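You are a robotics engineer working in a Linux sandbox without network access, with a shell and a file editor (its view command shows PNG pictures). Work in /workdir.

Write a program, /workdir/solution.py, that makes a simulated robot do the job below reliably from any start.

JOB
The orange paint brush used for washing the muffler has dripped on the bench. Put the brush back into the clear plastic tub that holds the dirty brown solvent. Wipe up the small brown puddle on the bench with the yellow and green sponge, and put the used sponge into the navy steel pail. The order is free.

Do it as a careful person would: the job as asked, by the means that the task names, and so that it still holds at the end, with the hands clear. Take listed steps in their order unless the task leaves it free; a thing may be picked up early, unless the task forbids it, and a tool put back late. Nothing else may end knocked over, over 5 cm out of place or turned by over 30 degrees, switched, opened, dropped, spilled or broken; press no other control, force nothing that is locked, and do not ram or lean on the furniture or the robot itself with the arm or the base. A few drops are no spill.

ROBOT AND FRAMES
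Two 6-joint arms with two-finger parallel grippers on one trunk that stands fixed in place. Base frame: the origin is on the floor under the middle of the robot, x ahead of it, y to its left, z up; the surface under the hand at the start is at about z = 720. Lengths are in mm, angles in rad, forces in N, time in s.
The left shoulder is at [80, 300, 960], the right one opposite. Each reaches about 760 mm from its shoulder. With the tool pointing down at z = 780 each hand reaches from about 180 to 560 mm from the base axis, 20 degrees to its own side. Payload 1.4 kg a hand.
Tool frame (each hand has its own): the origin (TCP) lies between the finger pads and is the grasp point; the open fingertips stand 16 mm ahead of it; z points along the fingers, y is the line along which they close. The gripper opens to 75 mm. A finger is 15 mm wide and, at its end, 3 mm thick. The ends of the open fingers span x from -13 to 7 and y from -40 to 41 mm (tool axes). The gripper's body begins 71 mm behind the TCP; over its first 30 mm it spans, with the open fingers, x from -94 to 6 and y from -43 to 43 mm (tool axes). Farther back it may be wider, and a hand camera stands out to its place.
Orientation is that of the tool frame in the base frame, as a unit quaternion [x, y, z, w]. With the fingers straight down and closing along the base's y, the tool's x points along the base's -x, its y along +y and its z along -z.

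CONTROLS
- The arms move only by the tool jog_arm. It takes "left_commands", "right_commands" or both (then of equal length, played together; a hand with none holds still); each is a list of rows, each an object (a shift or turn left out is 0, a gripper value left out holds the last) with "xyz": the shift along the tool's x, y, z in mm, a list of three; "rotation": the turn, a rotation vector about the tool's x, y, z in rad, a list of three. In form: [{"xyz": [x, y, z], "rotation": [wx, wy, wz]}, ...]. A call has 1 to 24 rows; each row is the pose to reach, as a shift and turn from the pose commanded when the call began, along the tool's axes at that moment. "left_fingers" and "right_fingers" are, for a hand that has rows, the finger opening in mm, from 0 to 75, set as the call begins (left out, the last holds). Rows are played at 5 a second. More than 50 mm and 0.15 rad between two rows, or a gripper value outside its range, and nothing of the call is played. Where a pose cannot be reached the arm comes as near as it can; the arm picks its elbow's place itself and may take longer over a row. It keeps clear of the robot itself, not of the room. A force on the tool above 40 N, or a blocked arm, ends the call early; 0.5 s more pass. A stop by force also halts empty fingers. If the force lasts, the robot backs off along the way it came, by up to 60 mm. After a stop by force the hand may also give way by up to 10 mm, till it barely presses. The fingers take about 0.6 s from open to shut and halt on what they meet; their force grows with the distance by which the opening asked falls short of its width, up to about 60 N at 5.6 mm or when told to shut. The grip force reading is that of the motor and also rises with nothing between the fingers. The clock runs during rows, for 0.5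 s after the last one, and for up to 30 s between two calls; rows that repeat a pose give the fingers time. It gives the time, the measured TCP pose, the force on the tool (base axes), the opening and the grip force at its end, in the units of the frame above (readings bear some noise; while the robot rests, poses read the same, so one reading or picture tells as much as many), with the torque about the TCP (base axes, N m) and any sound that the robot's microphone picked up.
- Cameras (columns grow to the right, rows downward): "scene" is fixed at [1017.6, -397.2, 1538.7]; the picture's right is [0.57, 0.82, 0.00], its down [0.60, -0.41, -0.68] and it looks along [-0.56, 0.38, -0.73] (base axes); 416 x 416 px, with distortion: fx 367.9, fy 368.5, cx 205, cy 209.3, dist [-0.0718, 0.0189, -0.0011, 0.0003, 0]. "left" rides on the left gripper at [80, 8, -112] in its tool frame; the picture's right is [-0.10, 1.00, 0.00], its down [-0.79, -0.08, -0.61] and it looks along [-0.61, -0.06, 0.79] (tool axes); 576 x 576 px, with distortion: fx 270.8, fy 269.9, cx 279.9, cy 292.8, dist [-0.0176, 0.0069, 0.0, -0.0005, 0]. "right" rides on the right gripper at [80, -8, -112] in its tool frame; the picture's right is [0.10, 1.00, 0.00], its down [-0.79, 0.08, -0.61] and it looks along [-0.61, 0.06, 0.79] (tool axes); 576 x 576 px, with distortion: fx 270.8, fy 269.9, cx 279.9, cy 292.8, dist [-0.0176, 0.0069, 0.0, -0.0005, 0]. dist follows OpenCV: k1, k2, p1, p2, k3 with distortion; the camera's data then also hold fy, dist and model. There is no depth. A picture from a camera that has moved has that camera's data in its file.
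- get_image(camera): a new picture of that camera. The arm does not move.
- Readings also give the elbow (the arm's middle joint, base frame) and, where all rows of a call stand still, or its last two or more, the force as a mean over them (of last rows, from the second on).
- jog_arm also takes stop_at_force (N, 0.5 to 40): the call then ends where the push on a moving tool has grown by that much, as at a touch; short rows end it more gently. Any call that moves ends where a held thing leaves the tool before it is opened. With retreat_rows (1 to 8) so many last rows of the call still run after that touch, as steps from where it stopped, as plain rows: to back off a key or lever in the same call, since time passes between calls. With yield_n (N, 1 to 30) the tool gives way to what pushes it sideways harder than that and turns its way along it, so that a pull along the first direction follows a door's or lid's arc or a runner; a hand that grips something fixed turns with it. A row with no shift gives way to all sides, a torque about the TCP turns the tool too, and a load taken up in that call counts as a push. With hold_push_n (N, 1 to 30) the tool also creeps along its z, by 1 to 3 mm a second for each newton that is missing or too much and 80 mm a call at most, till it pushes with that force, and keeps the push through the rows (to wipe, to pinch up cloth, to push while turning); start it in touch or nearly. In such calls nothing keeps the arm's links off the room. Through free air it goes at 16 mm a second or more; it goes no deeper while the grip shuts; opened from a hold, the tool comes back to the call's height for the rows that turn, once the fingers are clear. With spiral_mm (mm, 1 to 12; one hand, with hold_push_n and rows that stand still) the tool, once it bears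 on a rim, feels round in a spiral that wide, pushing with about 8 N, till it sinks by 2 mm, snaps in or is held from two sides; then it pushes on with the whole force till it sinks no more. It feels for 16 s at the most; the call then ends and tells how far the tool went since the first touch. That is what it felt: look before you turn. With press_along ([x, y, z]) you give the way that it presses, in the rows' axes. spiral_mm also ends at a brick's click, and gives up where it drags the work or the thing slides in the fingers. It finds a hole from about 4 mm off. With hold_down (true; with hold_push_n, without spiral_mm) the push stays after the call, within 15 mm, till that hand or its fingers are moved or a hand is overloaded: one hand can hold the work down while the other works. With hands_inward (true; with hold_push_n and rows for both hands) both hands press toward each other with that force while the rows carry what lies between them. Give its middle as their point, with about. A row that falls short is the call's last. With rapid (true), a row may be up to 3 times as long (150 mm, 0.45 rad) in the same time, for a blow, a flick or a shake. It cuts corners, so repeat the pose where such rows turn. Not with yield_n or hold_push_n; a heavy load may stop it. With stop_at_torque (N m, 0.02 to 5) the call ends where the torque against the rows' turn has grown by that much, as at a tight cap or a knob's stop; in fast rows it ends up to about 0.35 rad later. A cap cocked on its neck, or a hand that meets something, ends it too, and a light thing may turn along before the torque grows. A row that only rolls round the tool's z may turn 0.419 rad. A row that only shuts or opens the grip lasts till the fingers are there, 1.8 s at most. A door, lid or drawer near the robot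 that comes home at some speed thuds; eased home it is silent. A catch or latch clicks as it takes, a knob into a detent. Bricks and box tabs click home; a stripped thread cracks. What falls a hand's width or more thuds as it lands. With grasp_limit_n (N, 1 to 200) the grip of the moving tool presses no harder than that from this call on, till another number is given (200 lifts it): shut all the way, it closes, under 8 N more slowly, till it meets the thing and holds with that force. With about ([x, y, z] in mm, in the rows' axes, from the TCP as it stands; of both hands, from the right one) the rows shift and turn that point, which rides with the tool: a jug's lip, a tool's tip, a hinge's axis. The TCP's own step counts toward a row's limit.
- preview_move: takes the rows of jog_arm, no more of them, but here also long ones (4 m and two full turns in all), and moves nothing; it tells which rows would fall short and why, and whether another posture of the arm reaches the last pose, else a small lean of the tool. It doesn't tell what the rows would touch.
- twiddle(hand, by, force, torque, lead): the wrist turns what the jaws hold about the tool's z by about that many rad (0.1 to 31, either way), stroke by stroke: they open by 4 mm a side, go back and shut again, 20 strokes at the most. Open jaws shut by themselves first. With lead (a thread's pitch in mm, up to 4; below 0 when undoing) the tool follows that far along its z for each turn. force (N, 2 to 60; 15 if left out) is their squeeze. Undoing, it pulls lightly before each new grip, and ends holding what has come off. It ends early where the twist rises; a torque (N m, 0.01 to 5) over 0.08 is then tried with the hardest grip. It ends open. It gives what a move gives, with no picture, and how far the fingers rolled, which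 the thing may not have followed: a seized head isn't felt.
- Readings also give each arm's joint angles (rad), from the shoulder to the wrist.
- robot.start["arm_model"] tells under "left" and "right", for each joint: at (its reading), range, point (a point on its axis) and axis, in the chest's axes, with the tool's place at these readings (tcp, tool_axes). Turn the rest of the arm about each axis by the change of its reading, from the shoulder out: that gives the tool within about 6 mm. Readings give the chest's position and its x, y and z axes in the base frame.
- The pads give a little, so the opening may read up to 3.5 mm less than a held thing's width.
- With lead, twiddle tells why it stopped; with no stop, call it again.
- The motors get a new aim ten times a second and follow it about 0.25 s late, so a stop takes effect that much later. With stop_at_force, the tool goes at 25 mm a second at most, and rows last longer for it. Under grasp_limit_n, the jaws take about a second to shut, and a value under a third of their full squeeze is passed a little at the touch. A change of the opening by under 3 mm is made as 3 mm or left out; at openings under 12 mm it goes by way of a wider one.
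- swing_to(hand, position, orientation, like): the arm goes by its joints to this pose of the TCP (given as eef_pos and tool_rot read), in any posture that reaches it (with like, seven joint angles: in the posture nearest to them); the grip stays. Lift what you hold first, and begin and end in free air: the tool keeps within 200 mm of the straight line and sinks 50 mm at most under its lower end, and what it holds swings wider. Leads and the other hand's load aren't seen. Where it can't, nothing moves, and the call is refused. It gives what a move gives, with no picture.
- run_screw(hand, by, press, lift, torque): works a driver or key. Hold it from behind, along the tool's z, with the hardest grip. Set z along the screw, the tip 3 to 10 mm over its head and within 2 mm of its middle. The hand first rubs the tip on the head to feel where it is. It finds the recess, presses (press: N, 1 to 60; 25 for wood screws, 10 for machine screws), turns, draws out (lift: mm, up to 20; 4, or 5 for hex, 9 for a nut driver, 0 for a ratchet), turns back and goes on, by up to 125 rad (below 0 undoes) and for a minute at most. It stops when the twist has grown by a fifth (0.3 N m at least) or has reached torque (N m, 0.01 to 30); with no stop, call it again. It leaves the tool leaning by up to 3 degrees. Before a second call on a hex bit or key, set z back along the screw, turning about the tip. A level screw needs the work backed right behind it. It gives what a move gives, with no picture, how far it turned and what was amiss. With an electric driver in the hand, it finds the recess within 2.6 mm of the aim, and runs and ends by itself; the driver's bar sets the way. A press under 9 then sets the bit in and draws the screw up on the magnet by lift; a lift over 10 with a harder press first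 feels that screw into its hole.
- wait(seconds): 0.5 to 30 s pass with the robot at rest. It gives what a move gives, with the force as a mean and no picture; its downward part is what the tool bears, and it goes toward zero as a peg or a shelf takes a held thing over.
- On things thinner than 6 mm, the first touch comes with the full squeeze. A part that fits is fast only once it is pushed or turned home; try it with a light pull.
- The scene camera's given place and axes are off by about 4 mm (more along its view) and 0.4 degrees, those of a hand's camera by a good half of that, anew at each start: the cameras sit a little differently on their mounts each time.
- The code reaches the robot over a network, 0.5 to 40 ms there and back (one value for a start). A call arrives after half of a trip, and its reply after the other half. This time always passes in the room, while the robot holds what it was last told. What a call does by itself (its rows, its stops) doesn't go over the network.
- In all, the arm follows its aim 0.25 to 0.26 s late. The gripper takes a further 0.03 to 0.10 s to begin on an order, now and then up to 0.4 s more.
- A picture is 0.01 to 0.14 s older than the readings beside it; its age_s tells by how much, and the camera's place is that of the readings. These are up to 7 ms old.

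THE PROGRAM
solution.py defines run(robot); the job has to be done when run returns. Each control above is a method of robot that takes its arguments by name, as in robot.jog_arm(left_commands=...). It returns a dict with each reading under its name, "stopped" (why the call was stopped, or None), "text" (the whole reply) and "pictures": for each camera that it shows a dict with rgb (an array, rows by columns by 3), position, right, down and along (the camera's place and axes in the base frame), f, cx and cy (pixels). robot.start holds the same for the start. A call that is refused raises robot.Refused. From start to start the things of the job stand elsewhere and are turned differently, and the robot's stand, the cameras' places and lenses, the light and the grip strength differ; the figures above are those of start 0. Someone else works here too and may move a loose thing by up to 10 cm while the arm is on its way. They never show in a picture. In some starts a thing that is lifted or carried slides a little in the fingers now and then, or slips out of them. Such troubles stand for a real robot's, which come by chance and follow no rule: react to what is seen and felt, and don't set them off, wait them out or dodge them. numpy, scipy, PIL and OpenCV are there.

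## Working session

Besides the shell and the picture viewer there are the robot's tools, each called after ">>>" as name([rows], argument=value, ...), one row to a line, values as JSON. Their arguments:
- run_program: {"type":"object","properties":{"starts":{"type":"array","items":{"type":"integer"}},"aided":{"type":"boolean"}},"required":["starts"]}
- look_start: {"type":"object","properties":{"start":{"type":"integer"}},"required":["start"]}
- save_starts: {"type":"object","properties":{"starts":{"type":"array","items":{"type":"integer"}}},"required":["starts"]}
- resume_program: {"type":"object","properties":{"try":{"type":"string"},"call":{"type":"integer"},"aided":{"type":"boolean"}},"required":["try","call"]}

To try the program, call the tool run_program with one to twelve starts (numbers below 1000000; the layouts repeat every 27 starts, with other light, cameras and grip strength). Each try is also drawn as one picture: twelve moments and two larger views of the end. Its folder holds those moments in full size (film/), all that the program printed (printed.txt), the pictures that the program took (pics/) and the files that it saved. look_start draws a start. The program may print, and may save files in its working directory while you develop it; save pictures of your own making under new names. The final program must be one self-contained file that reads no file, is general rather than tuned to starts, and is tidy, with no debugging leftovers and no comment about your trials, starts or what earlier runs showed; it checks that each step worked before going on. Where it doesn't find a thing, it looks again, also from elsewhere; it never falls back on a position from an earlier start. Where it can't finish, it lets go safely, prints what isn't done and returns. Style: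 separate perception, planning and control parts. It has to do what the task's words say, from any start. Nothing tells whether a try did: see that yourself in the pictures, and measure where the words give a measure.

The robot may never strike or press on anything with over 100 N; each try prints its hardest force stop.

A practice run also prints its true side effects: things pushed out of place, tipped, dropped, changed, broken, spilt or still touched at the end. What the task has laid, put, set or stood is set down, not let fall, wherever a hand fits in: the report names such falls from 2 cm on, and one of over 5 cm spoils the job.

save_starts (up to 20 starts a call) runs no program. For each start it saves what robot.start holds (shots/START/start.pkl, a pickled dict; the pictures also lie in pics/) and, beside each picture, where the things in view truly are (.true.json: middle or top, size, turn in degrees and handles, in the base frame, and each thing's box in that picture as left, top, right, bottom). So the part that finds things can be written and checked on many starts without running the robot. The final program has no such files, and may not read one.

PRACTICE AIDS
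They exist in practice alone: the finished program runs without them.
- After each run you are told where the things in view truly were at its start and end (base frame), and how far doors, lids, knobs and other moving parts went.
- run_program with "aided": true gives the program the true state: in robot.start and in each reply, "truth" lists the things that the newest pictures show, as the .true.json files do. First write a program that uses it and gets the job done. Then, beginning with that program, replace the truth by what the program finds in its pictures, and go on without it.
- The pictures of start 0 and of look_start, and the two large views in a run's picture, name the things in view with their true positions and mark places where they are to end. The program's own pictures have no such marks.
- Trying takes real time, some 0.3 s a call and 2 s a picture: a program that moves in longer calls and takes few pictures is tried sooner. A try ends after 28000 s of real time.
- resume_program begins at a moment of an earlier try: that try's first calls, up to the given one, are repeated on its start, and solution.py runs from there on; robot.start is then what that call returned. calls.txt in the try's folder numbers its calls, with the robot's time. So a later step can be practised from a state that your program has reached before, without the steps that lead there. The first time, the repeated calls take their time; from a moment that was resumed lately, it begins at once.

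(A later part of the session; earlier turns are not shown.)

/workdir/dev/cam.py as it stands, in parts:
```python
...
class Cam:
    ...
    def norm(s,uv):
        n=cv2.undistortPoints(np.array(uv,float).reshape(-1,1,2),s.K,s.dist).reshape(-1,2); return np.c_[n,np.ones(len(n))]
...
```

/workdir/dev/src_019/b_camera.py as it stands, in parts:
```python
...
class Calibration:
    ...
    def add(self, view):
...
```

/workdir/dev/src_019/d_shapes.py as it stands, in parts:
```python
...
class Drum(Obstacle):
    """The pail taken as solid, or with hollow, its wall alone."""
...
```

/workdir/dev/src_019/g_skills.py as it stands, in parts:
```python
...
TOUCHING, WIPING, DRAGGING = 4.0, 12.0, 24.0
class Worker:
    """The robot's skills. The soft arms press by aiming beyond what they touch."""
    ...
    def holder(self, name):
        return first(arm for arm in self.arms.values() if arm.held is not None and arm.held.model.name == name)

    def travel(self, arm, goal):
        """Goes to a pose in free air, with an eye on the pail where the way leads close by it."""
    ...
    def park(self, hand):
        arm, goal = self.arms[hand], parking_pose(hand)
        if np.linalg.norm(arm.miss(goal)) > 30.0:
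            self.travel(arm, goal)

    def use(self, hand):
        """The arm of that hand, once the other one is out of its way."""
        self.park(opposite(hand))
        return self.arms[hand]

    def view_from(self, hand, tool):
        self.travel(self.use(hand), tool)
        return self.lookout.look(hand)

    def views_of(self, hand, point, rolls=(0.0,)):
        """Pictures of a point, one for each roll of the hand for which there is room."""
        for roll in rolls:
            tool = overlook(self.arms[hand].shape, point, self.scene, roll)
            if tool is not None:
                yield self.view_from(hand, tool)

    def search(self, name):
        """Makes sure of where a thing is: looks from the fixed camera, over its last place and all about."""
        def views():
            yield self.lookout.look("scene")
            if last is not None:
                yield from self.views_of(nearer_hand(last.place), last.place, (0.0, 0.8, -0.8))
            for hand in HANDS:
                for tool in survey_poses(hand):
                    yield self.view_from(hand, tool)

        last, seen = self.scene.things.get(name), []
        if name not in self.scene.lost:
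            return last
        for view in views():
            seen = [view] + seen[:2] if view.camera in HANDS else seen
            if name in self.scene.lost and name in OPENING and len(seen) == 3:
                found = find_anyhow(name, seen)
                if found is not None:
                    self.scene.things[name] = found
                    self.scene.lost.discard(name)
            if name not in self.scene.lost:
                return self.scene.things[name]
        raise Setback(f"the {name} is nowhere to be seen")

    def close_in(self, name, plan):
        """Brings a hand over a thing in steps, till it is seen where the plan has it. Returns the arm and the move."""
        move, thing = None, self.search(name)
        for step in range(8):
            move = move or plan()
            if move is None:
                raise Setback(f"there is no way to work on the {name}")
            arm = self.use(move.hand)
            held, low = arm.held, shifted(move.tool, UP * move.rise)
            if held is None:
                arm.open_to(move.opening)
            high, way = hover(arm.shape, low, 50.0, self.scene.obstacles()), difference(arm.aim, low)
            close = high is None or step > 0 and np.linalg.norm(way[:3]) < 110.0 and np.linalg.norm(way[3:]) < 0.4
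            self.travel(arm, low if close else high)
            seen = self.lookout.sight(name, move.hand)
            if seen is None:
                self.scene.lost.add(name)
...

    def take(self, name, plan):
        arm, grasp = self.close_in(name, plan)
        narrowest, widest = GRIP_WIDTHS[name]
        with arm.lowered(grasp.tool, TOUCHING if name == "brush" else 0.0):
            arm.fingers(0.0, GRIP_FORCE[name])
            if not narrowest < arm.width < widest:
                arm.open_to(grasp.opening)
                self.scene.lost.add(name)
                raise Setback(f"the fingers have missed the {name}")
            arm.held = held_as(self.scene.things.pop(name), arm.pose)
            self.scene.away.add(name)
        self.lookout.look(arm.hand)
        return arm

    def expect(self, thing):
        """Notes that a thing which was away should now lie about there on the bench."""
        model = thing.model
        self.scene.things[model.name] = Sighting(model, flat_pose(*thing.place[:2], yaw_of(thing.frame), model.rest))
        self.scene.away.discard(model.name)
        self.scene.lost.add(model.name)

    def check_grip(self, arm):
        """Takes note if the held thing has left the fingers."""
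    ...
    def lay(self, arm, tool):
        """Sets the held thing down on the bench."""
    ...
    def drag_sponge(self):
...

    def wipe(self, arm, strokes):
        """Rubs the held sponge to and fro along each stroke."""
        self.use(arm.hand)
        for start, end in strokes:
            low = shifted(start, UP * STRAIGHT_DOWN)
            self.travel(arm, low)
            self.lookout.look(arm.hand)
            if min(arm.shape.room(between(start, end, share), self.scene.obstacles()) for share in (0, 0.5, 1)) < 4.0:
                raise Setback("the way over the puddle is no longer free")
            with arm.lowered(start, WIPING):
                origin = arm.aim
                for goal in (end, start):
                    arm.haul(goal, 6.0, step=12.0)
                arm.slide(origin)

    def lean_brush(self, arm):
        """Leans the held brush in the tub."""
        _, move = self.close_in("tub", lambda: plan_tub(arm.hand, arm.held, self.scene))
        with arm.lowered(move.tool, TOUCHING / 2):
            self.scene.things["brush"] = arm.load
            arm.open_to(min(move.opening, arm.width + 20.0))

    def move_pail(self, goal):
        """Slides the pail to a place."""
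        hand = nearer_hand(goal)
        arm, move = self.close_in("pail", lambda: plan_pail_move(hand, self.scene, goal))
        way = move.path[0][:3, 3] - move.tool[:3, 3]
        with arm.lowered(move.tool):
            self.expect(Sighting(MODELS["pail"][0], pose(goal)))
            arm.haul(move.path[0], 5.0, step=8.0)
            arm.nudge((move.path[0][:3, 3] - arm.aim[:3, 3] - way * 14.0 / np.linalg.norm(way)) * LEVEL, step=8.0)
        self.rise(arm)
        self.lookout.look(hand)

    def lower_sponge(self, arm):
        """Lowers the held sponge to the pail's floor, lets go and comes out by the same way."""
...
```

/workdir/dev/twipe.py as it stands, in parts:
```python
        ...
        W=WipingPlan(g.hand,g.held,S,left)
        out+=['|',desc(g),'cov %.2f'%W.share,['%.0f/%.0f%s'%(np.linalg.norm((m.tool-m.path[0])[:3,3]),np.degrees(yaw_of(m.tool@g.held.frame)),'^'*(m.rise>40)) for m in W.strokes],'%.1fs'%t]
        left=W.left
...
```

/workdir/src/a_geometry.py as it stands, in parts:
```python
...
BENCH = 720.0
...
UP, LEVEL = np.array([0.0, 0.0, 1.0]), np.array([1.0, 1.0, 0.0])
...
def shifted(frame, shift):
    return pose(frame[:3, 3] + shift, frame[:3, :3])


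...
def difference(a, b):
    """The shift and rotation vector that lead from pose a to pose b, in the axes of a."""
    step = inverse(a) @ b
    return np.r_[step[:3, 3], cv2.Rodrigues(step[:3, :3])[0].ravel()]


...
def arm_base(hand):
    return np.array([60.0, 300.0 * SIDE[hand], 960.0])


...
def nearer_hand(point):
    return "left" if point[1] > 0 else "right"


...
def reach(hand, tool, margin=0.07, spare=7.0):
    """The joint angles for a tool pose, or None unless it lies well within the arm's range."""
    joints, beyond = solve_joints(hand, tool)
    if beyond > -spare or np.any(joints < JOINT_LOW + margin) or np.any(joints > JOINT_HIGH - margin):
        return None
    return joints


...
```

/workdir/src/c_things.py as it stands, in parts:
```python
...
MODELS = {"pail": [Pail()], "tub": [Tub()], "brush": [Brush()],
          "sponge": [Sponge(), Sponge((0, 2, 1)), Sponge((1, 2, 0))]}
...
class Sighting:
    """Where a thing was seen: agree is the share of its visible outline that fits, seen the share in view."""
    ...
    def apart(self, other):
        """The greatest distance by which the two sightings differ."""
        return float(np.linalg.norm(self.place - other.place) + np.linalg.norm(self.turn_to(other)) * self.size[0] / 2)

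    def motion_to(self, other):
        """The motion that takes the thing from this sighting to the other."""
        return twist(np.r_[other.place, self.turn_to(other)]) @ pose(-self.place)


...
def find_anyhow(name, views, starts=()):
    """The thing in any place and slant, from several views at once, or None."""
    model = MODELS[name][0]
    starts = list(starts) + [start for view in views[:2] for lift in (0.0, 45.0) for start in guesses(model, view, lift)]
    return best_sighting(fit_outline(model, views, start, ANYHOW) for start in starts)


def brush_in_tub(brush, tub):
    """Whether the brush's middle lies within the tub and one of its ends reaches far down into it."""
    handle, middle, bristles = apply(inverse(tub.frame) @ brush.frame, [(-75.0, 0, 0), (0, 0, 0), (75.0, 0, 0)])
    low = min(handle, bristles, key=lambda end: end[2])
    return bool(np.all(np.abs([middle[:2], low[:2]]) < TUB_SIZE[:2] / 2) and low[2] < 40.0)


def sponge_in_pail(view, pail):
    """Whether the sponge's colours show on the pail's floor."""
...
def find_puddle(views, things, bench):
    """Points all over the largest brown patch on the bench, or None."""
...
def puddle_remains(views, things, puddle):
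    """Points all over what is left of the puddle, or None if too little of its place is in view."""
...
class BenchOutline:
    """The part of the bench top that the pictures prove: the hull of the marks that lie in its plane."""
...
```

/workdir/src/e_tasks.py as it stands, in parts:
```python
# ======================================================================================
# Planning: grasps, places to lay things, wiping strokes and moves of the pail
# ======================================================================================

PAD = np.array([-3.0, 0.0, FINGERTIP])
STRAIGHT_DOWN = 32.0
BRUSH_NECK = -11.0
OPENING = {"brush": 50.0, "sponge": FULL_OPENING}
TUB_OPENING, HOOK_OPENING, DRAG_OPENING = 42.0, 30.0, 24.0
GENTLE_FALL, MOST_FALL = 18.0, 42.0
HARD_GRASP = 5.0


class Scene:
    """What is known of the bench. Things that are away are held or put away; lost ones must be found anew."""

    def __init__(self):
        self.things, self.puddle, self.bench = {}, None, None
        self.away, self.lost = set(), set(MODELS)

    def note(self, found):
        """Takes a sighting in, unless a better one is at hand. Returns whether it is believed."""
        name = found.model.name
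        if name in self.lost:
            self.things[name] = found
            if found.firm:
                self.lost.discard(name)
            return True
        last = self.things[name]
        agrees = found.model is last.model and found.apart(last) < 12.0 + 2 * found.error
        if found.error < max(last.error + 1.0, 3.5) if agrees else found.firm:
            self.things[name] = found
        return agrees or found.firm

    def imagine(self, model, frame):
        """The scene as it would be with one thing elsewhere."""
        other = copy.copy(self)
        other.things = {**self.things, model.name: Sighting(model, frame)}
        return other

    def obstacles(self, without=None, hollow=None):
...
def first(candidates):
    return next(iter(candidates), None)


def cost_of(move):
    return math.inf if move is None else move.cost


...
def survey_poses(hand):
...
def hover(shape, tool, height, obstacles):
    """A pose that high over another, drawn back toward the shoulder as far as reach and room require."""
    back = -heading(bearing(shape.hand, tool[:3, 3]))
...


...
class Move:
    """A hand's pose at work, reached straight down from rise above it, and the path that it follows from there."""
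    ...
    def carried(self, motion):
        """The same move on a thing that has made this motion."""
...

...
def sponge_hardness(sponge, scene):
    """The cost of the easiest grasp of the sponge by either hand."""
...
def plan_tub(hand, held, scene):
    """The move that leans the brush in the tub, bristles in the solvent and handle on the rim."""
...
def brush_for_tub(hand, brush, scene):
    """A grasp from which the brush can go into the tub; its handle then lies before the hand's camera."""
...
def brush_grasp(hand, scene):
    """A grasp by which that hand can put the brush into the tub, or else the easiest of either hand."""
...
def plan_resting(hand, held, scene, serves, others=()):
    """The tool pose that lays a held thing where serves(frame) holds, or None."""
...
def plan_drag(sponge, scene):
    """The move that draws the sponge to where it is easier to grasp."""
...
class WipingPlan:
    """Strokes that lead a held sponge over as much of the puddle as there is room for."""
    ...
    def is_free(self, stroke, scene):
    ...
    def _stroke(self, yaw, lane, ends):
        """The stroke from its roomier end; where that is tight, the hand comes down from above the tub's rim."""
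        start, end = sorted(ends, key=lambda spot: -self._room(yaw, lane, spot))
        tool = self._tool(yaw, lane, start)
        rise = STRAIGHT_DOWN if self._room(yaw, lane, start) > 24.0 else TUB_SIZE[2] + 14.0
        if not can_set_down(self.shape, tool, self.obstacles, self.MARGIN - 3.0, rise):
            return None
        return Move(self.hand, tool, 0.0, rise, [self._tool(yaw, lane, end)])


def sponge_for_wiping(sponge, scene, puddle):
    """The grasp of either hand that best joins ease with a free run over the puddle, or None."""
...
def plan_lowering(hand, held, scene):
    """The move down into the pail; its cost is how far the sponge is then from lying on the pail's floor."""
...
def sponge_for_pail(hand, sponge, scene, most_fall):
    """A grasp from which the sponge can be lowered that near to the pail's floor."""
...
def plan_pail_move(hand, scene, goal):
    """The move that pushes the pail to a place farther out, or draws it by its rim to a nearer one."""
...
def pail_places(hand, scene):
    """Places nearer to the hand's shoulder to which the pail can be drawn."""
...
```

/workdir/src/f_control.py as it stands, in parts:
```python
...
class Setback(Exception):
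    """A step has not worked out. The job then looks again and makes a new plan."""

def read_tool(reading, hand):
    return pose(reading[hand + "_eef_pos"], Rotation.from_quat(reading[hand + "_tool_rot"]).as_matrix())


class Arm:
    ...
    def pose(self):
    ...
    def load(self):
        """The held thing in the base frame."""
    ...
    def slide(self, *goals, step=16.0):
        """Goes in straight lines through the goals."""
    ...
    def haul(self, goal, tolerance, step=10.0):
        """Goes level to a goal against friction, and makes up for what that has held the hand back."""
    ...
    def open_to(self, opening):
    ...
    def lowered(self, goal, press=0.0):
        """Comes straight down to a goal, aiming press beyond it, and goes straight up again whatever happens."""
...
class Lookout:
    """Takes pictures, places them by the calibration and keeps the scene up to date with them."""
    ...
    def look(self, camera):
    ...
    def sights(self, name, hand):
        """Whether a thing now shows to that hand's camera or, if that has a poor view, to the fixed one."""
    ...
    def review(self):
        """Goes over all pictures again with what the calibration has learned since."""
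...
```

```bash
cd /workdir && sed -i "s/'^'\*(m.rise>40)/'^'*int(m.rise>40)/" dev/twipe.py && OMP_NUM_THREADS=1 python dev/twipe.py | sed "s/brush.*| sponge//; s/'//g"; OMP_NUM_THREADS=1 python dev/vwipe.py 108 119 130 118 109 132
```

```text
108  [612. 162.] h4.0 | l c4.0 off-3 lean-0 cov 1.00 [88/-15, 88/-105] 0.2s
109  [567.  47.] h1.5 | l c1.5 off-2 lean15 cov 1.00 [96/-150, 64/45, 64/15] 0.4s
110  [662.  -1.] h4.5 | l c4.5 off-7 lean-45 cov 1.00 [96/-165^, 72/120^] 0.2s
111  [657.  66.] h4.0 | l c4.0 off-6 lean-40 cov 1.00 [88/15, 72/-45, 64/-30] 0.3s
112  [687.  71.] h9.7 drag | l c2.5 off-5 lean-25 cov 1.00 [80/180, 80/105, 64/150] 0.3s
113  [625.  49.] h3.5 | l c3.5 off-6 lean-35 cov 1.00 [96/-165, 80/105] 0.2s
114  [607. 157.] h4.0 | l c4.0 off-3 lean-0 cov 1.00 [72/-135, 96/-30, 64/-150, 64/-135] 0.5s
115  [578.  56.] h2.0 | l c2.0 off-5 lean-20 cov 1.00 [96/180, 80/-120] 0.2s
116  [590.  59.] h4.0 | l c4.0 off-3 lean-0 cov 1.00 [80/-150^, 48/-135, 64/30] 0.5s
117  [615.  65.] h4.0 | l c4.0 off-2 lean20 cov 1.00 [96/30^, 64/45^, 64/45] 0.3s
118  [674. 198.] hinf drag | l c3.5 off-4 lean-15 cov 1.00 [88/-30, 64/-60, 48/-45] 1.3s
119  [579.  84.] h2.0 | l c2.0 off-5 lean-20 cov 1.00 [72/-150^, 64/165, 64/105^] 0.6s
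120  [533. 215.] h0.0 | l c0.0 off-3 lean-0 cov 1.00 [96/-135, 96/-30] 0.2s
121  [615. 125.] h4.2 | l c4.2 off-16 lean-30 cov 1.00 [88/-165, 64/165, 64/150] 0.5s
122  [645. 105.] hinf drag | l c0.0 off-3 lean-0 cov 1.00 [96/-135, 88/-30] 0.2s
123  [623. 133.] h4.0 | l c4.5 off-3 lean5 cov 0.92 [48/90, 64/-150, 32/90, 40/-150] 1.2s | l c1.5 off-4 lean-15 cov 1.00 [64/-30] 2.0s
124  [548. 137.] h1.0 | l c1.0 off-4 lean-10 cov 1.00 [96/180, 88/60] 0.2s
125  [582. 142.] h2.0 | l c2.0 off-3 lean-0 cov 1.00 [80/-135, 96/-30, 64/-150, 64/-135] 0.4s
126  [579. 117.] h2.0 | l c2.0 off-5 lean-20 cov 1.00 [96/-165, 80/105] 0.2s
127  [620.  69.] h3.7 | l c3.7 off-16 lean-25 cov 1.00 [96/180, 80/105^] 0.2s
128  [588.  72.] h2.5 | l c2.5 off-5 lean-25 cov 1.00 [96/180, 80/105] 0.2s
129  [623.   3.] h6.5 drag | l c0.5 off-3 lean5 cov 0.98 [64/-150, 56/75, 48/75, 40/-150, 32/-150] 1.8s | r c0.0 off-3 lean-0 cov 1.00 [64/105] 0.3s
130  [621. 267.] h2.0 | l c2.0 off-5 lean-20 cov 0.99 [96/135, 88/75, 40/120^, 32/135^] 1.3s | l c0.0 off-3 lean-0 cov 1.00 [64/75^] 0.7s
131  [674.   9.] hinf drag | l c3.0 off-5 lean-30 cov 1.00 [88/180, 80/105] 0.1s
132  [557. 116.] h0.0 | l c0.0 off-3 lean-0 cov 1.00 [88/30, 72/135, 64/30] 0.3s
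133  [615. 132.] h2.5 | l c2.5 off-5 lean-25 cov 1.00 [96/-165, 88/-105, 64/150] 0.2s
134  [609. 217.] h1.5 | l c1.5 off-2 lean15 cov 1.00 [96/-150, 72/90, 64/60] 0.2s
```

View /workdir/v/a.png

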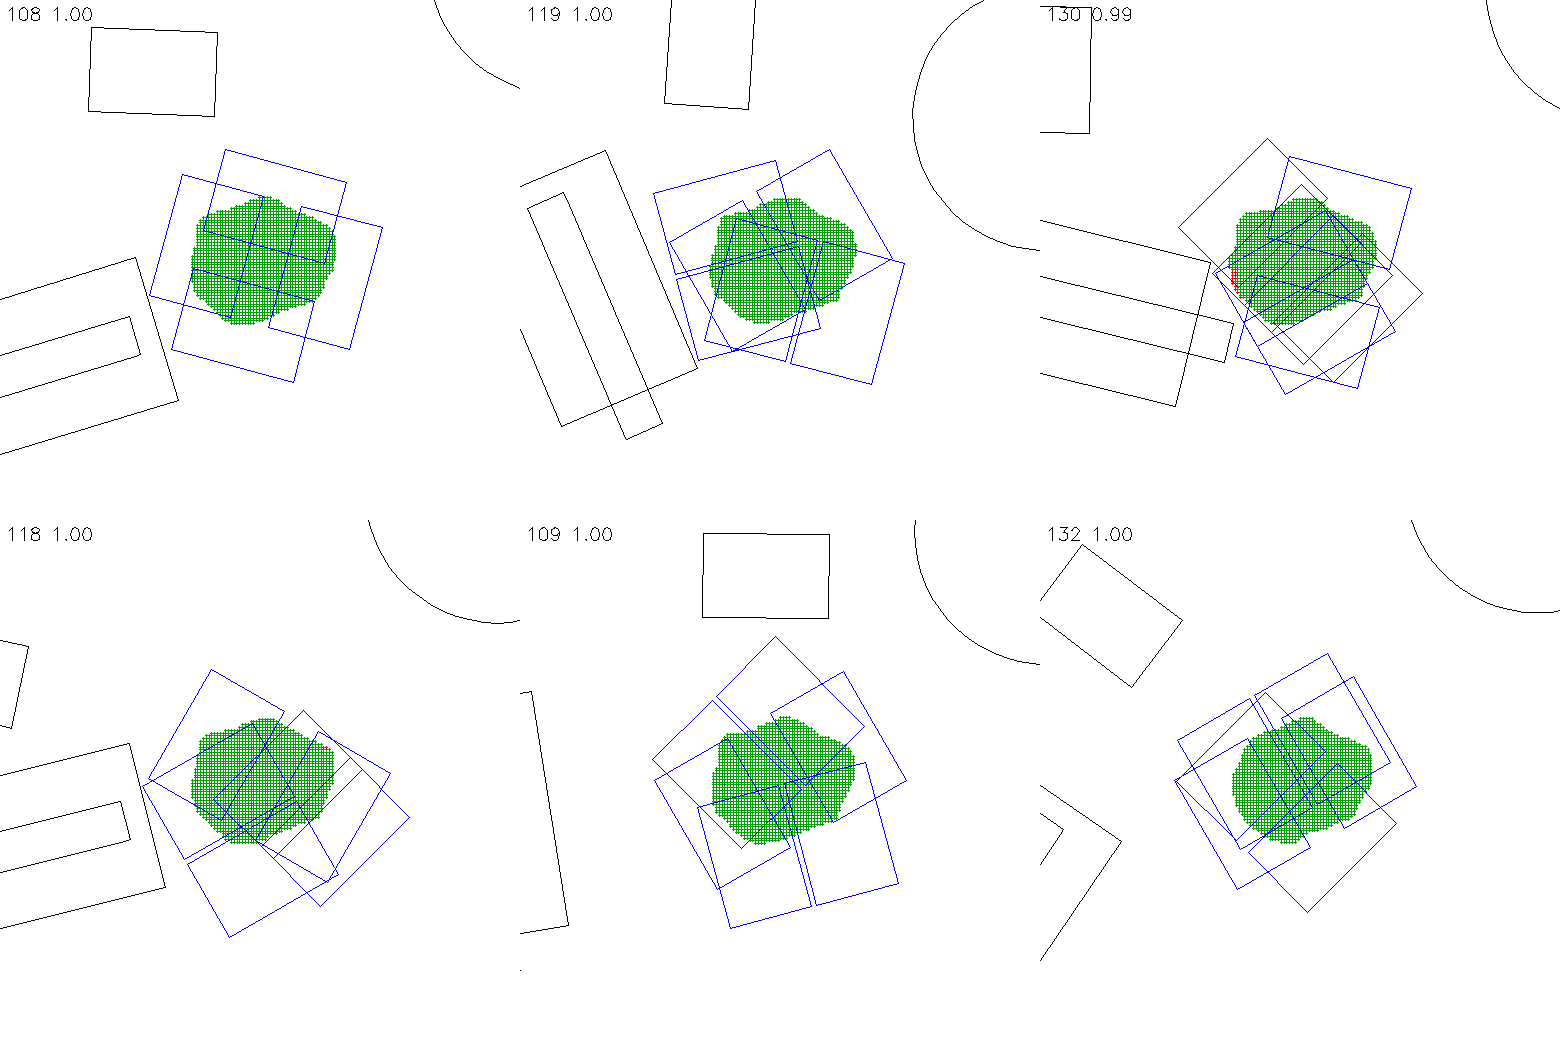

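```bash
cd /workdir && python - <<'E'
def sub(f,a,b):
    s=open(f).read(); assert s.count(a)==1,(f,a,s.count(a)); open(f,'w').write(s.replace(a,b))
def cut(f,a,b,new):
    s=open(f).read(); i=s.index(a); j=s.index(b,i); open(f,'w').write(s[:i]+new+s[j:])
g='src/g_skills.py'
cut(g,'    def search(self','    def take(self','''    def search(self, name):
        """Makes sure of where a thing is: looks from the fixed camera, over its likely places and all about."""
        things = self.scene.things

        def views():
            last = things.get(name)
            yield self.lookout.look("scene")
            for thing in filter(None, dict.fromkeys((things.get(name), last))):
                yield from self.views_of(nearer_hand(thing.place), thing.place, (0.0, 0.8, -0.8))
            for hand in HANDS:
                for tool in survey_poses(hand):
                    yield self.view_from(hand, tool)

        if name not in self.scene.lost:
            return things[name]
        seen = []
        for view in views():
            seen = [view] + seen[:2] if view.camera in HANDS else seen
            if name in self.scene.lost and name in OPENING and len(seen) == 3:
                found = find_anyhow(name, seen)
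                if found is not None:
                    self.scene.note(found)
            if name not in self.scene.lost:
                return things[name]
        raise Impasse(f"the {name} is nowhere to be seen")

    def close_in(self, name, plan):
        """Brings a hand over a thing in steps, till it is seen where the plan has it. Returns the arm and the move.

        Where the thing does not show, the hand steps back to look; if it has not moved, the hand was hiding it.
        """
        move, thing, hidden = None, self.search(name), False
        for step in range(8):
            move = move or plan()
            if move is None:
                raise Setback(f"there is no way to work on the {name}")
            arm = self.use(move.hand)
            held, low = arm.held, shifted(move.tool, UP * move.rise)
            if held is None:
                arm.open_to(move.opening)
            high, way = hover(arm.shape, low, 50.0, self.scene.obstacles()), difference(arm.aim, low)
            close = high is None or step > 0 and np.linalg.norm(way[:3]) < 110.0 and np.linalg.norm(way[3:]) < 0.4
            self.travel(arm, low if close else high)
            if not self.lookout.sights(name, move.hand) and close and not hidden:
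                self.scene.lost.add(name)
                close, hidden = False, self.search(name).apart(thing) < 15.0
            seen = self.scene.things[name]
            changed = seen.model is not thing.model or seen.apart(thing) > 7.0 or arm.held is not held
            move, thing = None if changed else move.carried(thing.motion_to(seen)), seen
            if close and not changed:
                return arm, move
        raise Setback(f"the {name} does not stay in place")

''')
cut(g,'    def wipe(self','    def lean_brush','''    def wipe(self, arm, plan):
        """Rubs the held sponge to and fro along each stroke."""
        self.use(arm.hand)
        for stroke in plan.strokes:
            self.travel(arm, shifted(stroke.tool, UP * stroke.rise))
            self.lookout.look(arm.hand)
            if not plan.is_free(stroke, self.scene):
                raise Setback("the way over the puddle is no longer free")
            with arm.lowered(stroke.tool, WIPING):
                origin = arm.aim
                for goal in (stroke.path[0], stroke.tool):
                    arm.haul(goal, 6.0, step=12.0)
                arm.slide(origin)

''')
sub(g,'''        """Slides the pail to a place."""
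        hand = nearer_hand(goal)
        arm, move = self.close_in("pail", lambda: plan_pail_move(hand, self.scene, goal))
''','''        """Slides the pail to a place, and notes where it stood before the robot first touched it."""
        hand, pail = nearer_hand(goal), self.search("pail")

        def plan():
            if self.scene.things["pail"].apart(pail) > 25.0:
                raise Setback("the pail has moved")
            return plan_pail_move(hand, self.scene, goal)

        arm, move = self.close_in("pail", plan)
        if self.scene.pail_home is None:
            self.scene.pail_home = self.scene.things["pail"].place
''')
sub('src/e_tasks.py','self.things, self.puddle, self.bench = {}, None, None','self.things, self.puddle, self.bench, self.pail_home = {}, None, None, None')
sub('src/e_tasks.py','Move(self.hand, tool, 0.0, rise,','Move(self.hand, tool, None, rise,')
sub('src/f_control.py','''def read_tool(''','''class Impasse(Exception):
    """A step cannot be done, and trying again would not help."""


def read_tool(''')
open('src/h_job.py','w').write('''# ======================================================================================
# The job
# ======================================================================================

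class Job:
    """The steps of the job. Each does what is needed next, and returns True once it has seen that it is done."""

    TURNS = 16
    WIPING_PASSES = 5

    def __init__(self, robot):
        self.robot, self.worker = robot, Worker(robot)
        self.scene, self.lookout = self.worker.scene, self.worker.lookout
        self.survey_left = [(hand, tool) for part in (slice(3), slice(3, None))
                            for hand in HANDS for tool in list(survey_poses(hand))[part]]
        self.unwiped, self.passes, self.fresh_grasp = None, 0, False
        self.most_fall = GENTLE_FALL

    def attempt(self, step):
        """Repeats a step till it is done. Returns None then, or else what stood in its way."""
        trouble = "it could not be confirmed"
        for _ in range(self.TURNS):
            try:
                if step():
                    return None
            except Impasse as impasse:
                return str(impasse)
            except (Setback, self.robot.Refused) as setback:
                trouble = str(setback)
                for arm in self.worker.arms.values():
                    with contextlib.suppress(Setback, self.robot.Refused):
                        self.worker.check_grip(arm)
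        return trouble

    def survey(self):
        """Looks the bench over from several sides, till the things and the puddle have been found."""
        scene = self.scene
        while self.survey_left:
            self.worker.view_from(*self.survey_left.pop(0))
            if len(self.survey_left) <= 6:
                self.lookout.review()
                scene.bench = BenchOutline(self.worker.calibration)
                scene.puddle = find_puddle(self.lookout.views, list(scene.things.values()), scene.bench)
                if scene.puddle is not None and not scene.lost:
                    break
        self.unwiped = scene.puddle
        return True

    def set_aside(self, arm, serves=None, others=()):
        """Lays the held thing on the bench, if possible at a place for which serves(thing) holds."""
        model = arm.held.model
        tool = None
        if serves is not None:
            tool = plan_resting(arm.hand, arm.held, self.scene, lambda frame: serves(Sighting(model, frame)), others)
        if tool is None:
            tool = plan_resting(arm.hand, arm.held, self.scene, lambda frame: True)
        if tool is None:
            raise Setback(f"there is no free place for the {model.name}")
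        self.worker.lay(arm, tool)

    def return_brush(self):
        """Takes the brush and leans it in the tub; where the grasp does not serve, by way of the bench."""
        worker, scene = self.worker, self.scene
        tub = worker.search("tub")
        hand = nearer_hand(tub.place)
        if worker.holder("brush") is None:
            if "brush" in scene.away:
                return self.check_brush(hand)
            if brush_in_tub(worker.search("brush"), tub):
                scene.away.add("brush")
                return True
            worker.take("brush", lambda: brush_grasp(hand, scene))
        arm = worker.holder("brush")
        if plan_tub(arm.hand, arm.held, scene) is None:
            self.set_aside(arm, lambda brush: cost_of(brush_for_tub(hand, brush, scene)) <= 2.0)
        else:
            worker.lean_brush(arm)
        return False

    def check_brush(self, hand):
        """Looks from two sides whether the brush lies in the tub."""
        worker, scene = self.worker, self.scene
        views = list(worker.views_of(hand, scene.things["tub"].place + UP * 30.0, (0.7, -0.7)))
        brush = find_anyhow("brush", views, [scene.things["brush"].frame]) if views else None
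        if brush is None:
            worker.expect(scene.things["brush"])
            return False
        scene.things["brush"] = brush
        if not brush_in_tub(brush, scene.things["tub"]):
            scene.away.discard("brush")
        return "brush" in scene.away

    def wipe_puddle(self):
        """Wipes and looks in turn till no stain shows, with a new grasp where the old one does not reach."""
        worker, scene = self.worker, self.scene
        if scene.puddle is None:
            raise Impasse("no puddle has been found")
        arm = worker.holder("sponge")
        if self.unwiped is None:
            self.unwiped = self.check_puddle(arm)
        if len(self.unwiped) == 0:
            return True
        if self.passes >= self.WIPING_PASSES:
            raise Impasse("a stain remains")
        if arm is None:
            self.fetch_sponge()
            return False
        plan = WipingPlan(arm.hand, arm.held, scene, self.unwiped)
        if plan.share > (0.0 if self.fresh_grasp else 0.6):
            self.unwiped, self.passes, self.fresh_grasp = None, self.passes + 1, False
            worker.wipe(arm, plan)
        else:
            self.passes += self.fresh_grasp
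            self.set_aside(arm)
        return False

    def fetch_sponge(self):
        """Takes the sponge for wiping, or first draws it nearer if it is hard to grasp."""
        worker, scene = self.worker, self.scene
        sponge = worker.search("sponge")
        if sponge_hardness(sponge, scene) > HARD_GRASP and plan_drag(sponge, scene) is not None:
            worker.drag_sponge()
        else:
            worker.take("sponge", lambda: sponge_for_wiping(scene.things["sponge"], scene, self.unwiped))
            self.fresh_grasp = True

    def check_puddle(self, arm):
        """Points all over what is left of the puddle; all of it if its place cannot be seen."""
        puddle = self.scene.puddle
        middle, views = np.append(puddle.mean(axis=0), BENCH), []
        for view in self.worker.views_of(nearer_hand(middle) if arm is None else arm.hand, middle, (0.6, -0.6, 0.0, 1.2)):
            views.append(view)
            remains = puddle_remains(views, list(self.scene.things.values()), puddle) if len(views) > 1 else None
            if remains is not None:
                return remains
        return puddle

    def scene_for_sponge(self):
        """The scene with the pail where a hand can reach down to its floor."""
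        pail = self.worker.search("pail")
        hand = nearer_hand(pail.place)
        if np.linalg.norm((pail.place - arm_base(hand))[:2]) < 520.0:
            return self.scene
        place = first(pail_places(hand, self.scene))
        return self.scene if place is None else self.scene.imagine(pail.model, pose(place))

    def bin_sponge(self):
        """Sets the sponge down in the pail, which is first drawn nearer if it stands too far out."""
        worker, scene = self.worker, self.scene
        hand = nearer_hand(worker.search("pail").place)
        arm = worker.holder("sponge")
        if arm is None and "sponge" in scene.away | scene.lost and self.check_sponge(hand):
            return True
        if arm is not None and cost_of(plan_lowering(arm.hand, arm.held, scene)) <= self.most_fall:
            worker.lower_sponge(arm)
            return False
        ready = self.scene_for_sponge()
        if arm is not None:
            self.set_aside(arm, lambda sponge: sponge_for_pail(hand, sponge, ready, GENTLE_FALL) is not None,
                           [Drum(ready.things["pail"].frame)])
        elif ready is not scene:
            worker.search("sponge")
            worker.move_pail(ready.things["pail"].place)
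        else:
            worker.take("sponge", lambda: sponge_for_pail(hand, scene.things["sponge"], scene, GENTLE_FALL)
                        or sponge_for_pail(hand, scene.things["sponge"], scene, MOST_FALL))
            self.most_fall = MOST_FALL
        return False

    def check_sponge(self, hand):
        """Looks whether the sponge lies in the pail."""
        scene = self.scene
        views = self.worker.views_of(hand, scene.things["pail"].place + UP * 60.0, (0.0, 0.8))
        if any(sponge_in_pail(view, scene.things["pail"]) for view in views):
            scene.things.pop("sponge", None)
            scene.away.add("sponge")
            return True
        if "sponge" in scene.away:
            self.worker.expect(Sighting(MODELS["sponge"][0], scene.things["pail"].frame))
        return False

    def restore_pail(self):
        home = self.scene.pail_home
        if home is None or np.linalg.norm(self.worker.search("pail").place - home) < 20.0:
            return True
        self.worker.move_pail(home)
        return False

    def clear_hands(self):
        for arm in self.worker.arms.values():
            if arm.held is not None:
                self.set_aside(arm)
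        for hand in HANDS:
            self.worker.park(hand)
        return True


def run(robot):
    job = Job(robot)
    for step, undone in ((job.survey, "the bench has not been looked over"),
                         (job.return_brush, "the brush is not in the tub"),
                         (job.wipe_puddle, "the puddle is not wiped up"),
                         (job.bin_sponge, "the sponge is not in the pail"),
                         (job.restore_pail, "the pail is not back in its place"),
                         (job.clear_hands, "the hands are not clear")):
        trouble = job.attempt(step)
        if trouble is not None:
            print(f"Not done: {undone} ({trouble}).")
''')
E
cat dev/tdet.py; cat dev/data.py; cat dev/rt.py; for r in 019_start133 017_start114; do grep -E '^>> ' runs/$r/log.txt | grep -vE 'return_brush|wipe_puddle|bin_sponge|restore_pail' | tr '\n' ';'; echo; done
```

```text
import sys; sys.path.insert(0,'/workdir/dev'); from data import *; exec(load('abcd'))
from collections import defaultdict
np.set_printoptions(precision=1,suppress=True,linewidth=200)
R=defaultdict(list); t0=time.time(); n=0
names=sys.argv[2].split(',') if len(sys.argv)>2 else list(MODELS)
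for s in eval(sys.argv[1]):
    V,D=views(s,globals())
    for name in names:
        F=[]
        for v in V:
            pail=None if name=='pail' else Sighting(MODELS['pail'][0],v.T['pail'])
            f=find_on_bench(name,v,None,pail); n+=1
            if f is not None:
                per=np.pi if name in('tub','sponge') else 2*np.pi
                F.append((v.tag,f.place[:2]-v.T[name][:2,3],0 if name=='pail' else np.degrees(wrap(yaw_of(f.frame)-yaw_of(v.T[name]),per)),f))
        if not F: print(s,name,'NONE'); continue
        med=np.median([f[1] for f in F],axis=0)
        for tag,d,a,f in F:
            R[name,tag].append(np.r_[np.linalg.norm(d-med),abs(a),f.agree,f.error])
            if np.linalg.norm(d-med)>9 or abs(a)>7 or f.model is not MODELS[name][0]: print('  odd',s,name,tag,d-med,'%.0f agree %.2f seen %.2f err %.1f'%(a,f.agree,f.seen,f.error),MODELS[name].index(f.model))
        R[name,'abs'].append(np.r_[np.linalg.norm(med),0,len(F),0])
for name in names:
    print(name,' | '.join('%s n%d d%.1f/%.1f a%.1f ag%.2f'%(k[1],len(a),np.median(np.array(a)[:,0]),np.max(np.array(a)[:,0]),np.max(np.array(a)[:,1]),np.median(np.array(a)[:,2])) for k,a in R.items() if k[0]==name))
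print('time per',(time.time()-t0)/n)
import sys; sys.path.insert(0,'/workdir/dev'); sys.path.insert(0,'/workdir')
from common import *
def views(s,G):
    run=glob.glob(f'/workdir/runs/01[1-3]_start{s}')[0]; D=pickle.load(open(run+'/views.pkl','rb')); V=[]
    T={}; mounts={}
    for t in D['truth0']: T.update(conv(t))
    for d,tag in zip(D['views'],D['tags']):
        v=G['View'].__new__(G['View']); v.__dict__.update(d); v.tag=tag; v.colours=None; v.masks={}
        for t in d.get('truth',[]): T.update(conv(t))
        if v.camera!='scene' and 'finger_corners' in G: v.open[:]=1; G['hide_own_hand'](v,v.given@G['inverse'](mounts.setdefault(v.camera,G['inverse'](G['tool_pose'](v.camera,v.joints))@v.given)),75)
        v.T=dict(T); V.append(v)
    return V,D
import re,sys,glob
for f in sorted(glob.glob('runs/%s*/log.txt'%sys.argv[1])):
    L=open(f).read().split('\n'); pl=gi=lk=0; n=0; last=0; sim=0; rows=0
    for l in L:
        m=re.search(r' t([\d.]+) \S+ n(\d+) R([\d.]+)',l)
        if m: pl+=float(m[3]); rows+=int(m[2]); n+=1
        m=re.search(r'LOOK \d+ \w+ R([\d.]+)/([\d.]+)',l)
        if m: gi+=float(m[1]); lk+=float(m[2])
    print(f,'play %.0f (n %d rows %d) getimage %.0f look %.0f'%(pl,n,rows,gi,lk))
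>> survey t0;>> take brush t24;>> lean_brush t46;>> take sponge t76;>> wipe t131;>> lay t221;>> move_pail t251;>> take sponge t278;>> lower_sponge t300;>> move_pail t374;>> clear_hands t397;
>> survey t0;>> take brush t23;>> lay t37;>> take brush t54;>> lean_brush t72;>> take sponge t94;>> wipe t109;>> lay t159;>> move_pail t179;>> take sponge t205;>> lower_sponge t224;>> move_pail t258;>> clear_hands t280;
```

```bash
cd /workdir && cat > dev/tfirm.py <<'E'
import sys; sys.path.insert(0,'/workdir/dev'); from data import *; exec(load('abcdef'))
np.set_printoptions(precision=0,suppress=True,linewidth=200)
for s in eval(sys.argv[1]):
    V,D=views(s,globals())
    W=[v for v in V if v.tag in('scene','homeL','homeR','l0','l1','l2','r0','r1','r2')]
    L=Lookout.__new__(Lookout); L.scene=Scene(); L.arms={}; L.views=W; L.review()
    print(s,'lost',L.scene.lost,' '.join('%s d%.0f e%.1f'%(n,np.linalg.norm(t.place[:2]-W[-1].T[n][:2,3]),t.error) for n,t in L.scene.things.items()),flush=True)
E
(OMP_NUM_THREADS=1 python dev/tfirm.py 'range(108,122)' > /tmp/a.txt &  OMP_NUM_THREADS=1 python dev/tfirm.py 'range(122,135)' > /tmp/b.txt; wait); cat /tmp/a.txt /tmp/b.txt
```

```text
108 lost set() pail d5 e4.6 brush d4 e2.8 sponge d4 e3.4 tub d5 e2.2
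109 lost set() pail d11 e3.3 tub d14 e2.6 brush d9 e2.5 sponge d11 e3.8
110 lost set() pail d10 e4.2 tub d5 e2.4 sponge d10 e4.4 brush d11 e2.7
111 lost set() pail d7 e5.8 sponge d7 e4.7 tub d6 e2.4 brush d7 e2.9
112 lost set() pail d12 e3.2 tub d11 e3.1 brush d13 e3.0 sponge d15 e4.0
113 lost set() pail d15 e4.5 brush d13 e3.1 sponge d17 e4.3 tub d17 e2.4
114 lost set() pail d0 e4.5 tub d2 e2.6 brush d1 e3.1 sponge d2 e3.2
115 lost set() pail d4 e4.4 tub d5 e2.8 brush d4 e2.2 sponge d4 e3.9
116 lost set() pail d16 e3.6 sponge d16 e3.9 tub d13 e2.2 brush d13 e2.5
117 lost set() pail d2 e4.0 tub d1 e2.1 brush d2 e2.2 sponge d2 e4.2
118 lost set() pail d2 e3.3 brush d4 e2.9 sponge d4 e4.1 tub d3 e3.0
119 lost set() pail d7 e2.5 tub d10 e2.1 brush d7 e2.4 sponge d8 e3.0
120 lost set() pail d12 e4.6 tub d10 e2.4 brush d8 e2.7 sponge d10 e3.1
121 lost set() pail d3 e5.1 tub d6 e2.8 brush d2 e2.6 sponge d7 e3.4
122 lost set() pail d12 e4.1 tub d13 e2.5 brush d10 e2.7 sponge d13 e3.4
123 lost set() pail d5 e4.3 brush d7 e3.4 tub d4 e2.8 sponge d6 e3.3
124 lost set() pail d8 e2.8 brush d6 e2.0 sponge d6 e2.7 tub d2 e2.2
125 lost set() pail d6 e3.6 tub d2 e2.4 brush d6 e3.5 sponge d4 e3.0
126 lost set() pail d4 e4.2 brush d3 e2.4 sponge d6 e3.0 tub d3 e2.7
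127 lost set() pail d7 e4.3 tub d9 e2.1 sponge d7 e3.3 brush d5 e2.6
128 lost set() pail d11 e4.2 brush d10 e2.2 sponge d9 e3.0 tub d7 e2.1
129 lost set() pail d4 e3.9 tub d4 e3.2 sponge d3 e4.1 brush d4 e3.3
130 lost set() pail d5 e4.5 brush d6 e2.5 tub d2 e2.6 sponge d4 e3.8
131 lost set() pail d5 e6.0 tub d5 e2.7 sponge d5 e4.7 brush d0 e2.8
132 lost set() pail d10 e4.4 tub d13 e2.3 brush d8 e2.0 sponge d12 e3.0
133 lost set() pail d9 e3.7 brush d5 e2.7 tub d12 e3.4 sponge d11 e3.3
134 lost set() pail d3 e4.7 brush d0 e2.9 sponge d4 e3.7 tub d3 e2.8
```

>>> run_program(starts=[150,158,139,145,157,146], aided=true)

```text
start 150: the program ran to its end; ended at 433 s after 333 calls; force stops 0; side effects: none; picture: runs/020_start150/film.png
truly, at the start (base frame, mm): orange paint brush middle [472.0, -306.0, 726.0], turned 148.0 degrees; clear plastic tub middle [475.0, 232.0, 749.0], turned 143.0 degrees; sponge middle [623.0, 127.0, 736.0]; navy steel pail middle [729.0, -107.0, 795.0], turned 29.0 degrees; chrome heat shield middle [775.0, 235.0, 728.0], turned -76.0 degrees
truly, at the end (base frame, mm): orange paint brush middle [466.0, 215.0, 760.0], turned 52.0 degrees; clear plastic tub middle [475.0, 232.0, 749.0], turned 143.0 degrees; sponge middle [703.0, -107.0, 740.0]; navy steel pail middle [724.0, -104.0, 795.0], turned 28.0 degrees
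Not done: the puddle is not wiped up (a stain remains).
t433 real2770 pics108 ['a stain remains']

start 158: the program ran to its end; ended at 384 s after 231 calls; force stops 0; side effects: none; picture: runs/020_start158/film.png
truly, at the start (base frame, mm): orange paint brush middle [471.0, -197.0, 726.0], turned 57.0 degrees; clear plastic tub middle [482.0, 211.0, 749.0], turned -65.0 degrees; sponge middle [679.0, 8.0, 736.0]; navy steel pail middle [766.0, -256.0, 795.0], turned -80.0 degrees; chrome heat shield middle [775.0, 185.0, 728.0], turned -76.0 degrees
truly, at the end (base frame, mm): orange paint brush middle [465.0, 200.0, 760.0], turned 24.0 degrees; clear plastic tub middle [482.0, 211.0, 749.0], turned -65.0 degrees; sponge middle [740.0, -259.0, 740.0]; navy steel pail middle [759.0, -256.0, 795.0], turned -74.0 degrees
t384 real1900 pics65 ['the left arm stopped: stopped in row 4 (left hand): the held thing lef', 'the left arm stopped: stopped in row 7 (left hand): the held thing lef', 'the left arm stopped: stopped in row 5 (left hand): the held thing lef']

start 139: the program ran to its end; ended at 356 s after 221 calls; force stops 0; side effects: none; picture: runs/020_start139/film.png
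truly, at the start (base frame, mm): orange paint brush middle [463.0, -213.0, 726.0], turned 127.0 degrees; clear plastic tub middle [511.0, 185.0, 749.0], turned 110.0 degrees; sponge middle [685.0, 56.0, 736.0]; navy steel pail middle [785.0, -157.0, 795.0], turned 175.0 degrees; chrome heat shield middle [775.0, 235.0, 728.0], turned -76.0 degrees
truly, at the end (base frame, mm): orange paint brush middle [496.0, 176.0, 760.0], turned 20.0 degrees; clear plastic tub middle [511.0, 185.0, 749.0], turned 110.0 degrees; sponge middle [770.0, -151.0, 740.0]; navy steel pail middle [783.0, -166.0, 795.0], turned -180.0 degrees
solution.py:2221: RuntimeWarning: invalid value encountered in arccos
  t=_time.time(); m=plan(); say('  plan',name,m and (m.hand,m.tool[:3,3],'lean %.0f'%np.degrees(np.arccos(-m.tool[2,2])),'cost %.1f'%m.cost),'%.1fs'%(_time.time()-t)); return m
t356 real1742 pics61 ['the right arm stopped: stopped in row 8 (right hand): the held thing l']

start 145: the program ran to its end; ended at 346 s after 216 calls; force stops 0; side effects: none; picture: runs/020_start145/film.png
truly, at the start (base frame, mm): orange paint brush middle [471.0, -209.0, 726.0], turned -19.0 degrees; clear plastic tub middle [487.0, 195.0, 749.0], turned 14.0 degrees; sponge middle [669.0, 197.0, 736.0]; navy steel pail middle [740.0, -135.0, 795.0], turned 163.0 degrees; chrome heat shield middle [775.0, 235.0, 728.0], turned -76.0 degrees
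truly, at the end (base frame, mm): orange paint brush middle [484.0, 216.0, 760.0], turned -75.0 degrees; clear plastic tub middle [487.0, 195.0, 749.0], turned 14.0 degrees; sponge middle [727.0, -91.0, 740.0]; navy steel pail middle [736.0, -128.0, 795.0], turned 160.0 degrees
t346 real1847 pics65

start 157: the program ran to its end; ended at 291 s after 180 calls; force stops 0; side effects: none; picture: runs/020_start157/film.png
truly, at the start (base frame, mm): orange paint brush middle [373.0, -66.0, 726.0], turned -109.0 degrees; clear plastic tub middle [450.0, 243.0, 749.0], turned 166.0 degrees; sponge middle [618.0, 262.0, 736.0]; navy steel pail middle [674.0, -144.0, 795.0], turned -2.0 degrees; chrome heat shield middle [725.0, 285.0, 728.0], turned -76.0 degrees; exhaust paint lid middle [725.0, 155.0, 722.0], turned -90.0 degrees
truly, at the end (base frame, mm): orange paint brush middle [445.0, 223.0, 760.0], turned 77.0 degrees; clear plastic tub middle [450.0, 243.0, 749.0], turned 166.0 degrees; sponge middle [657.0, -111.0, 755.0]; navy steel pail middle [670.0, -146.0, 795.0], turned 3.0 degrees
t291 real1734 pics48

start 146: the program ran to its end; ended at 271 s after 210 calls; force stops 0; side effects: none; picture: runs/020_start146/film.png
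truly, at the start (base frame, mm): orange paint brush middle [338.0, -131.0, 726.0], turned 66.0 degrees; clear plastic tub middle [414.0, 176.0, 749.0], turned 113.0 degrees; sponge middle [587.0, 83.0, 736.0]; navy steel pail middle [534.0, -155.0, 795.0], turned -108.0 degrees; chrome heat shield middle [675.0, 235.0, 728.0], turned -76.0 degrees; exhaust paint lid middle [675.0, 105.0, 722.0], turned -90.0 degrees; steel parts tray middle [810.0, 245.0, 734.0], turned -88.0 degrees
truly, at the end (base frame, mm): orange paint brush middle [396.0, 166.0, 760.0], turned 23.0 degrees; clear plastic tub middle [414.0, 176.0, 749.0], turned 113.0 degrees; sponge middle [534.0, -117.0, 740.0]; navy steel pail middle [534.0, -155.0, 795.0], turned -108.0 degrees; chrome heat shield middle [675.0, 235.0, 728.0], turned -76.0 degrees
t272 real1617 pics72
```

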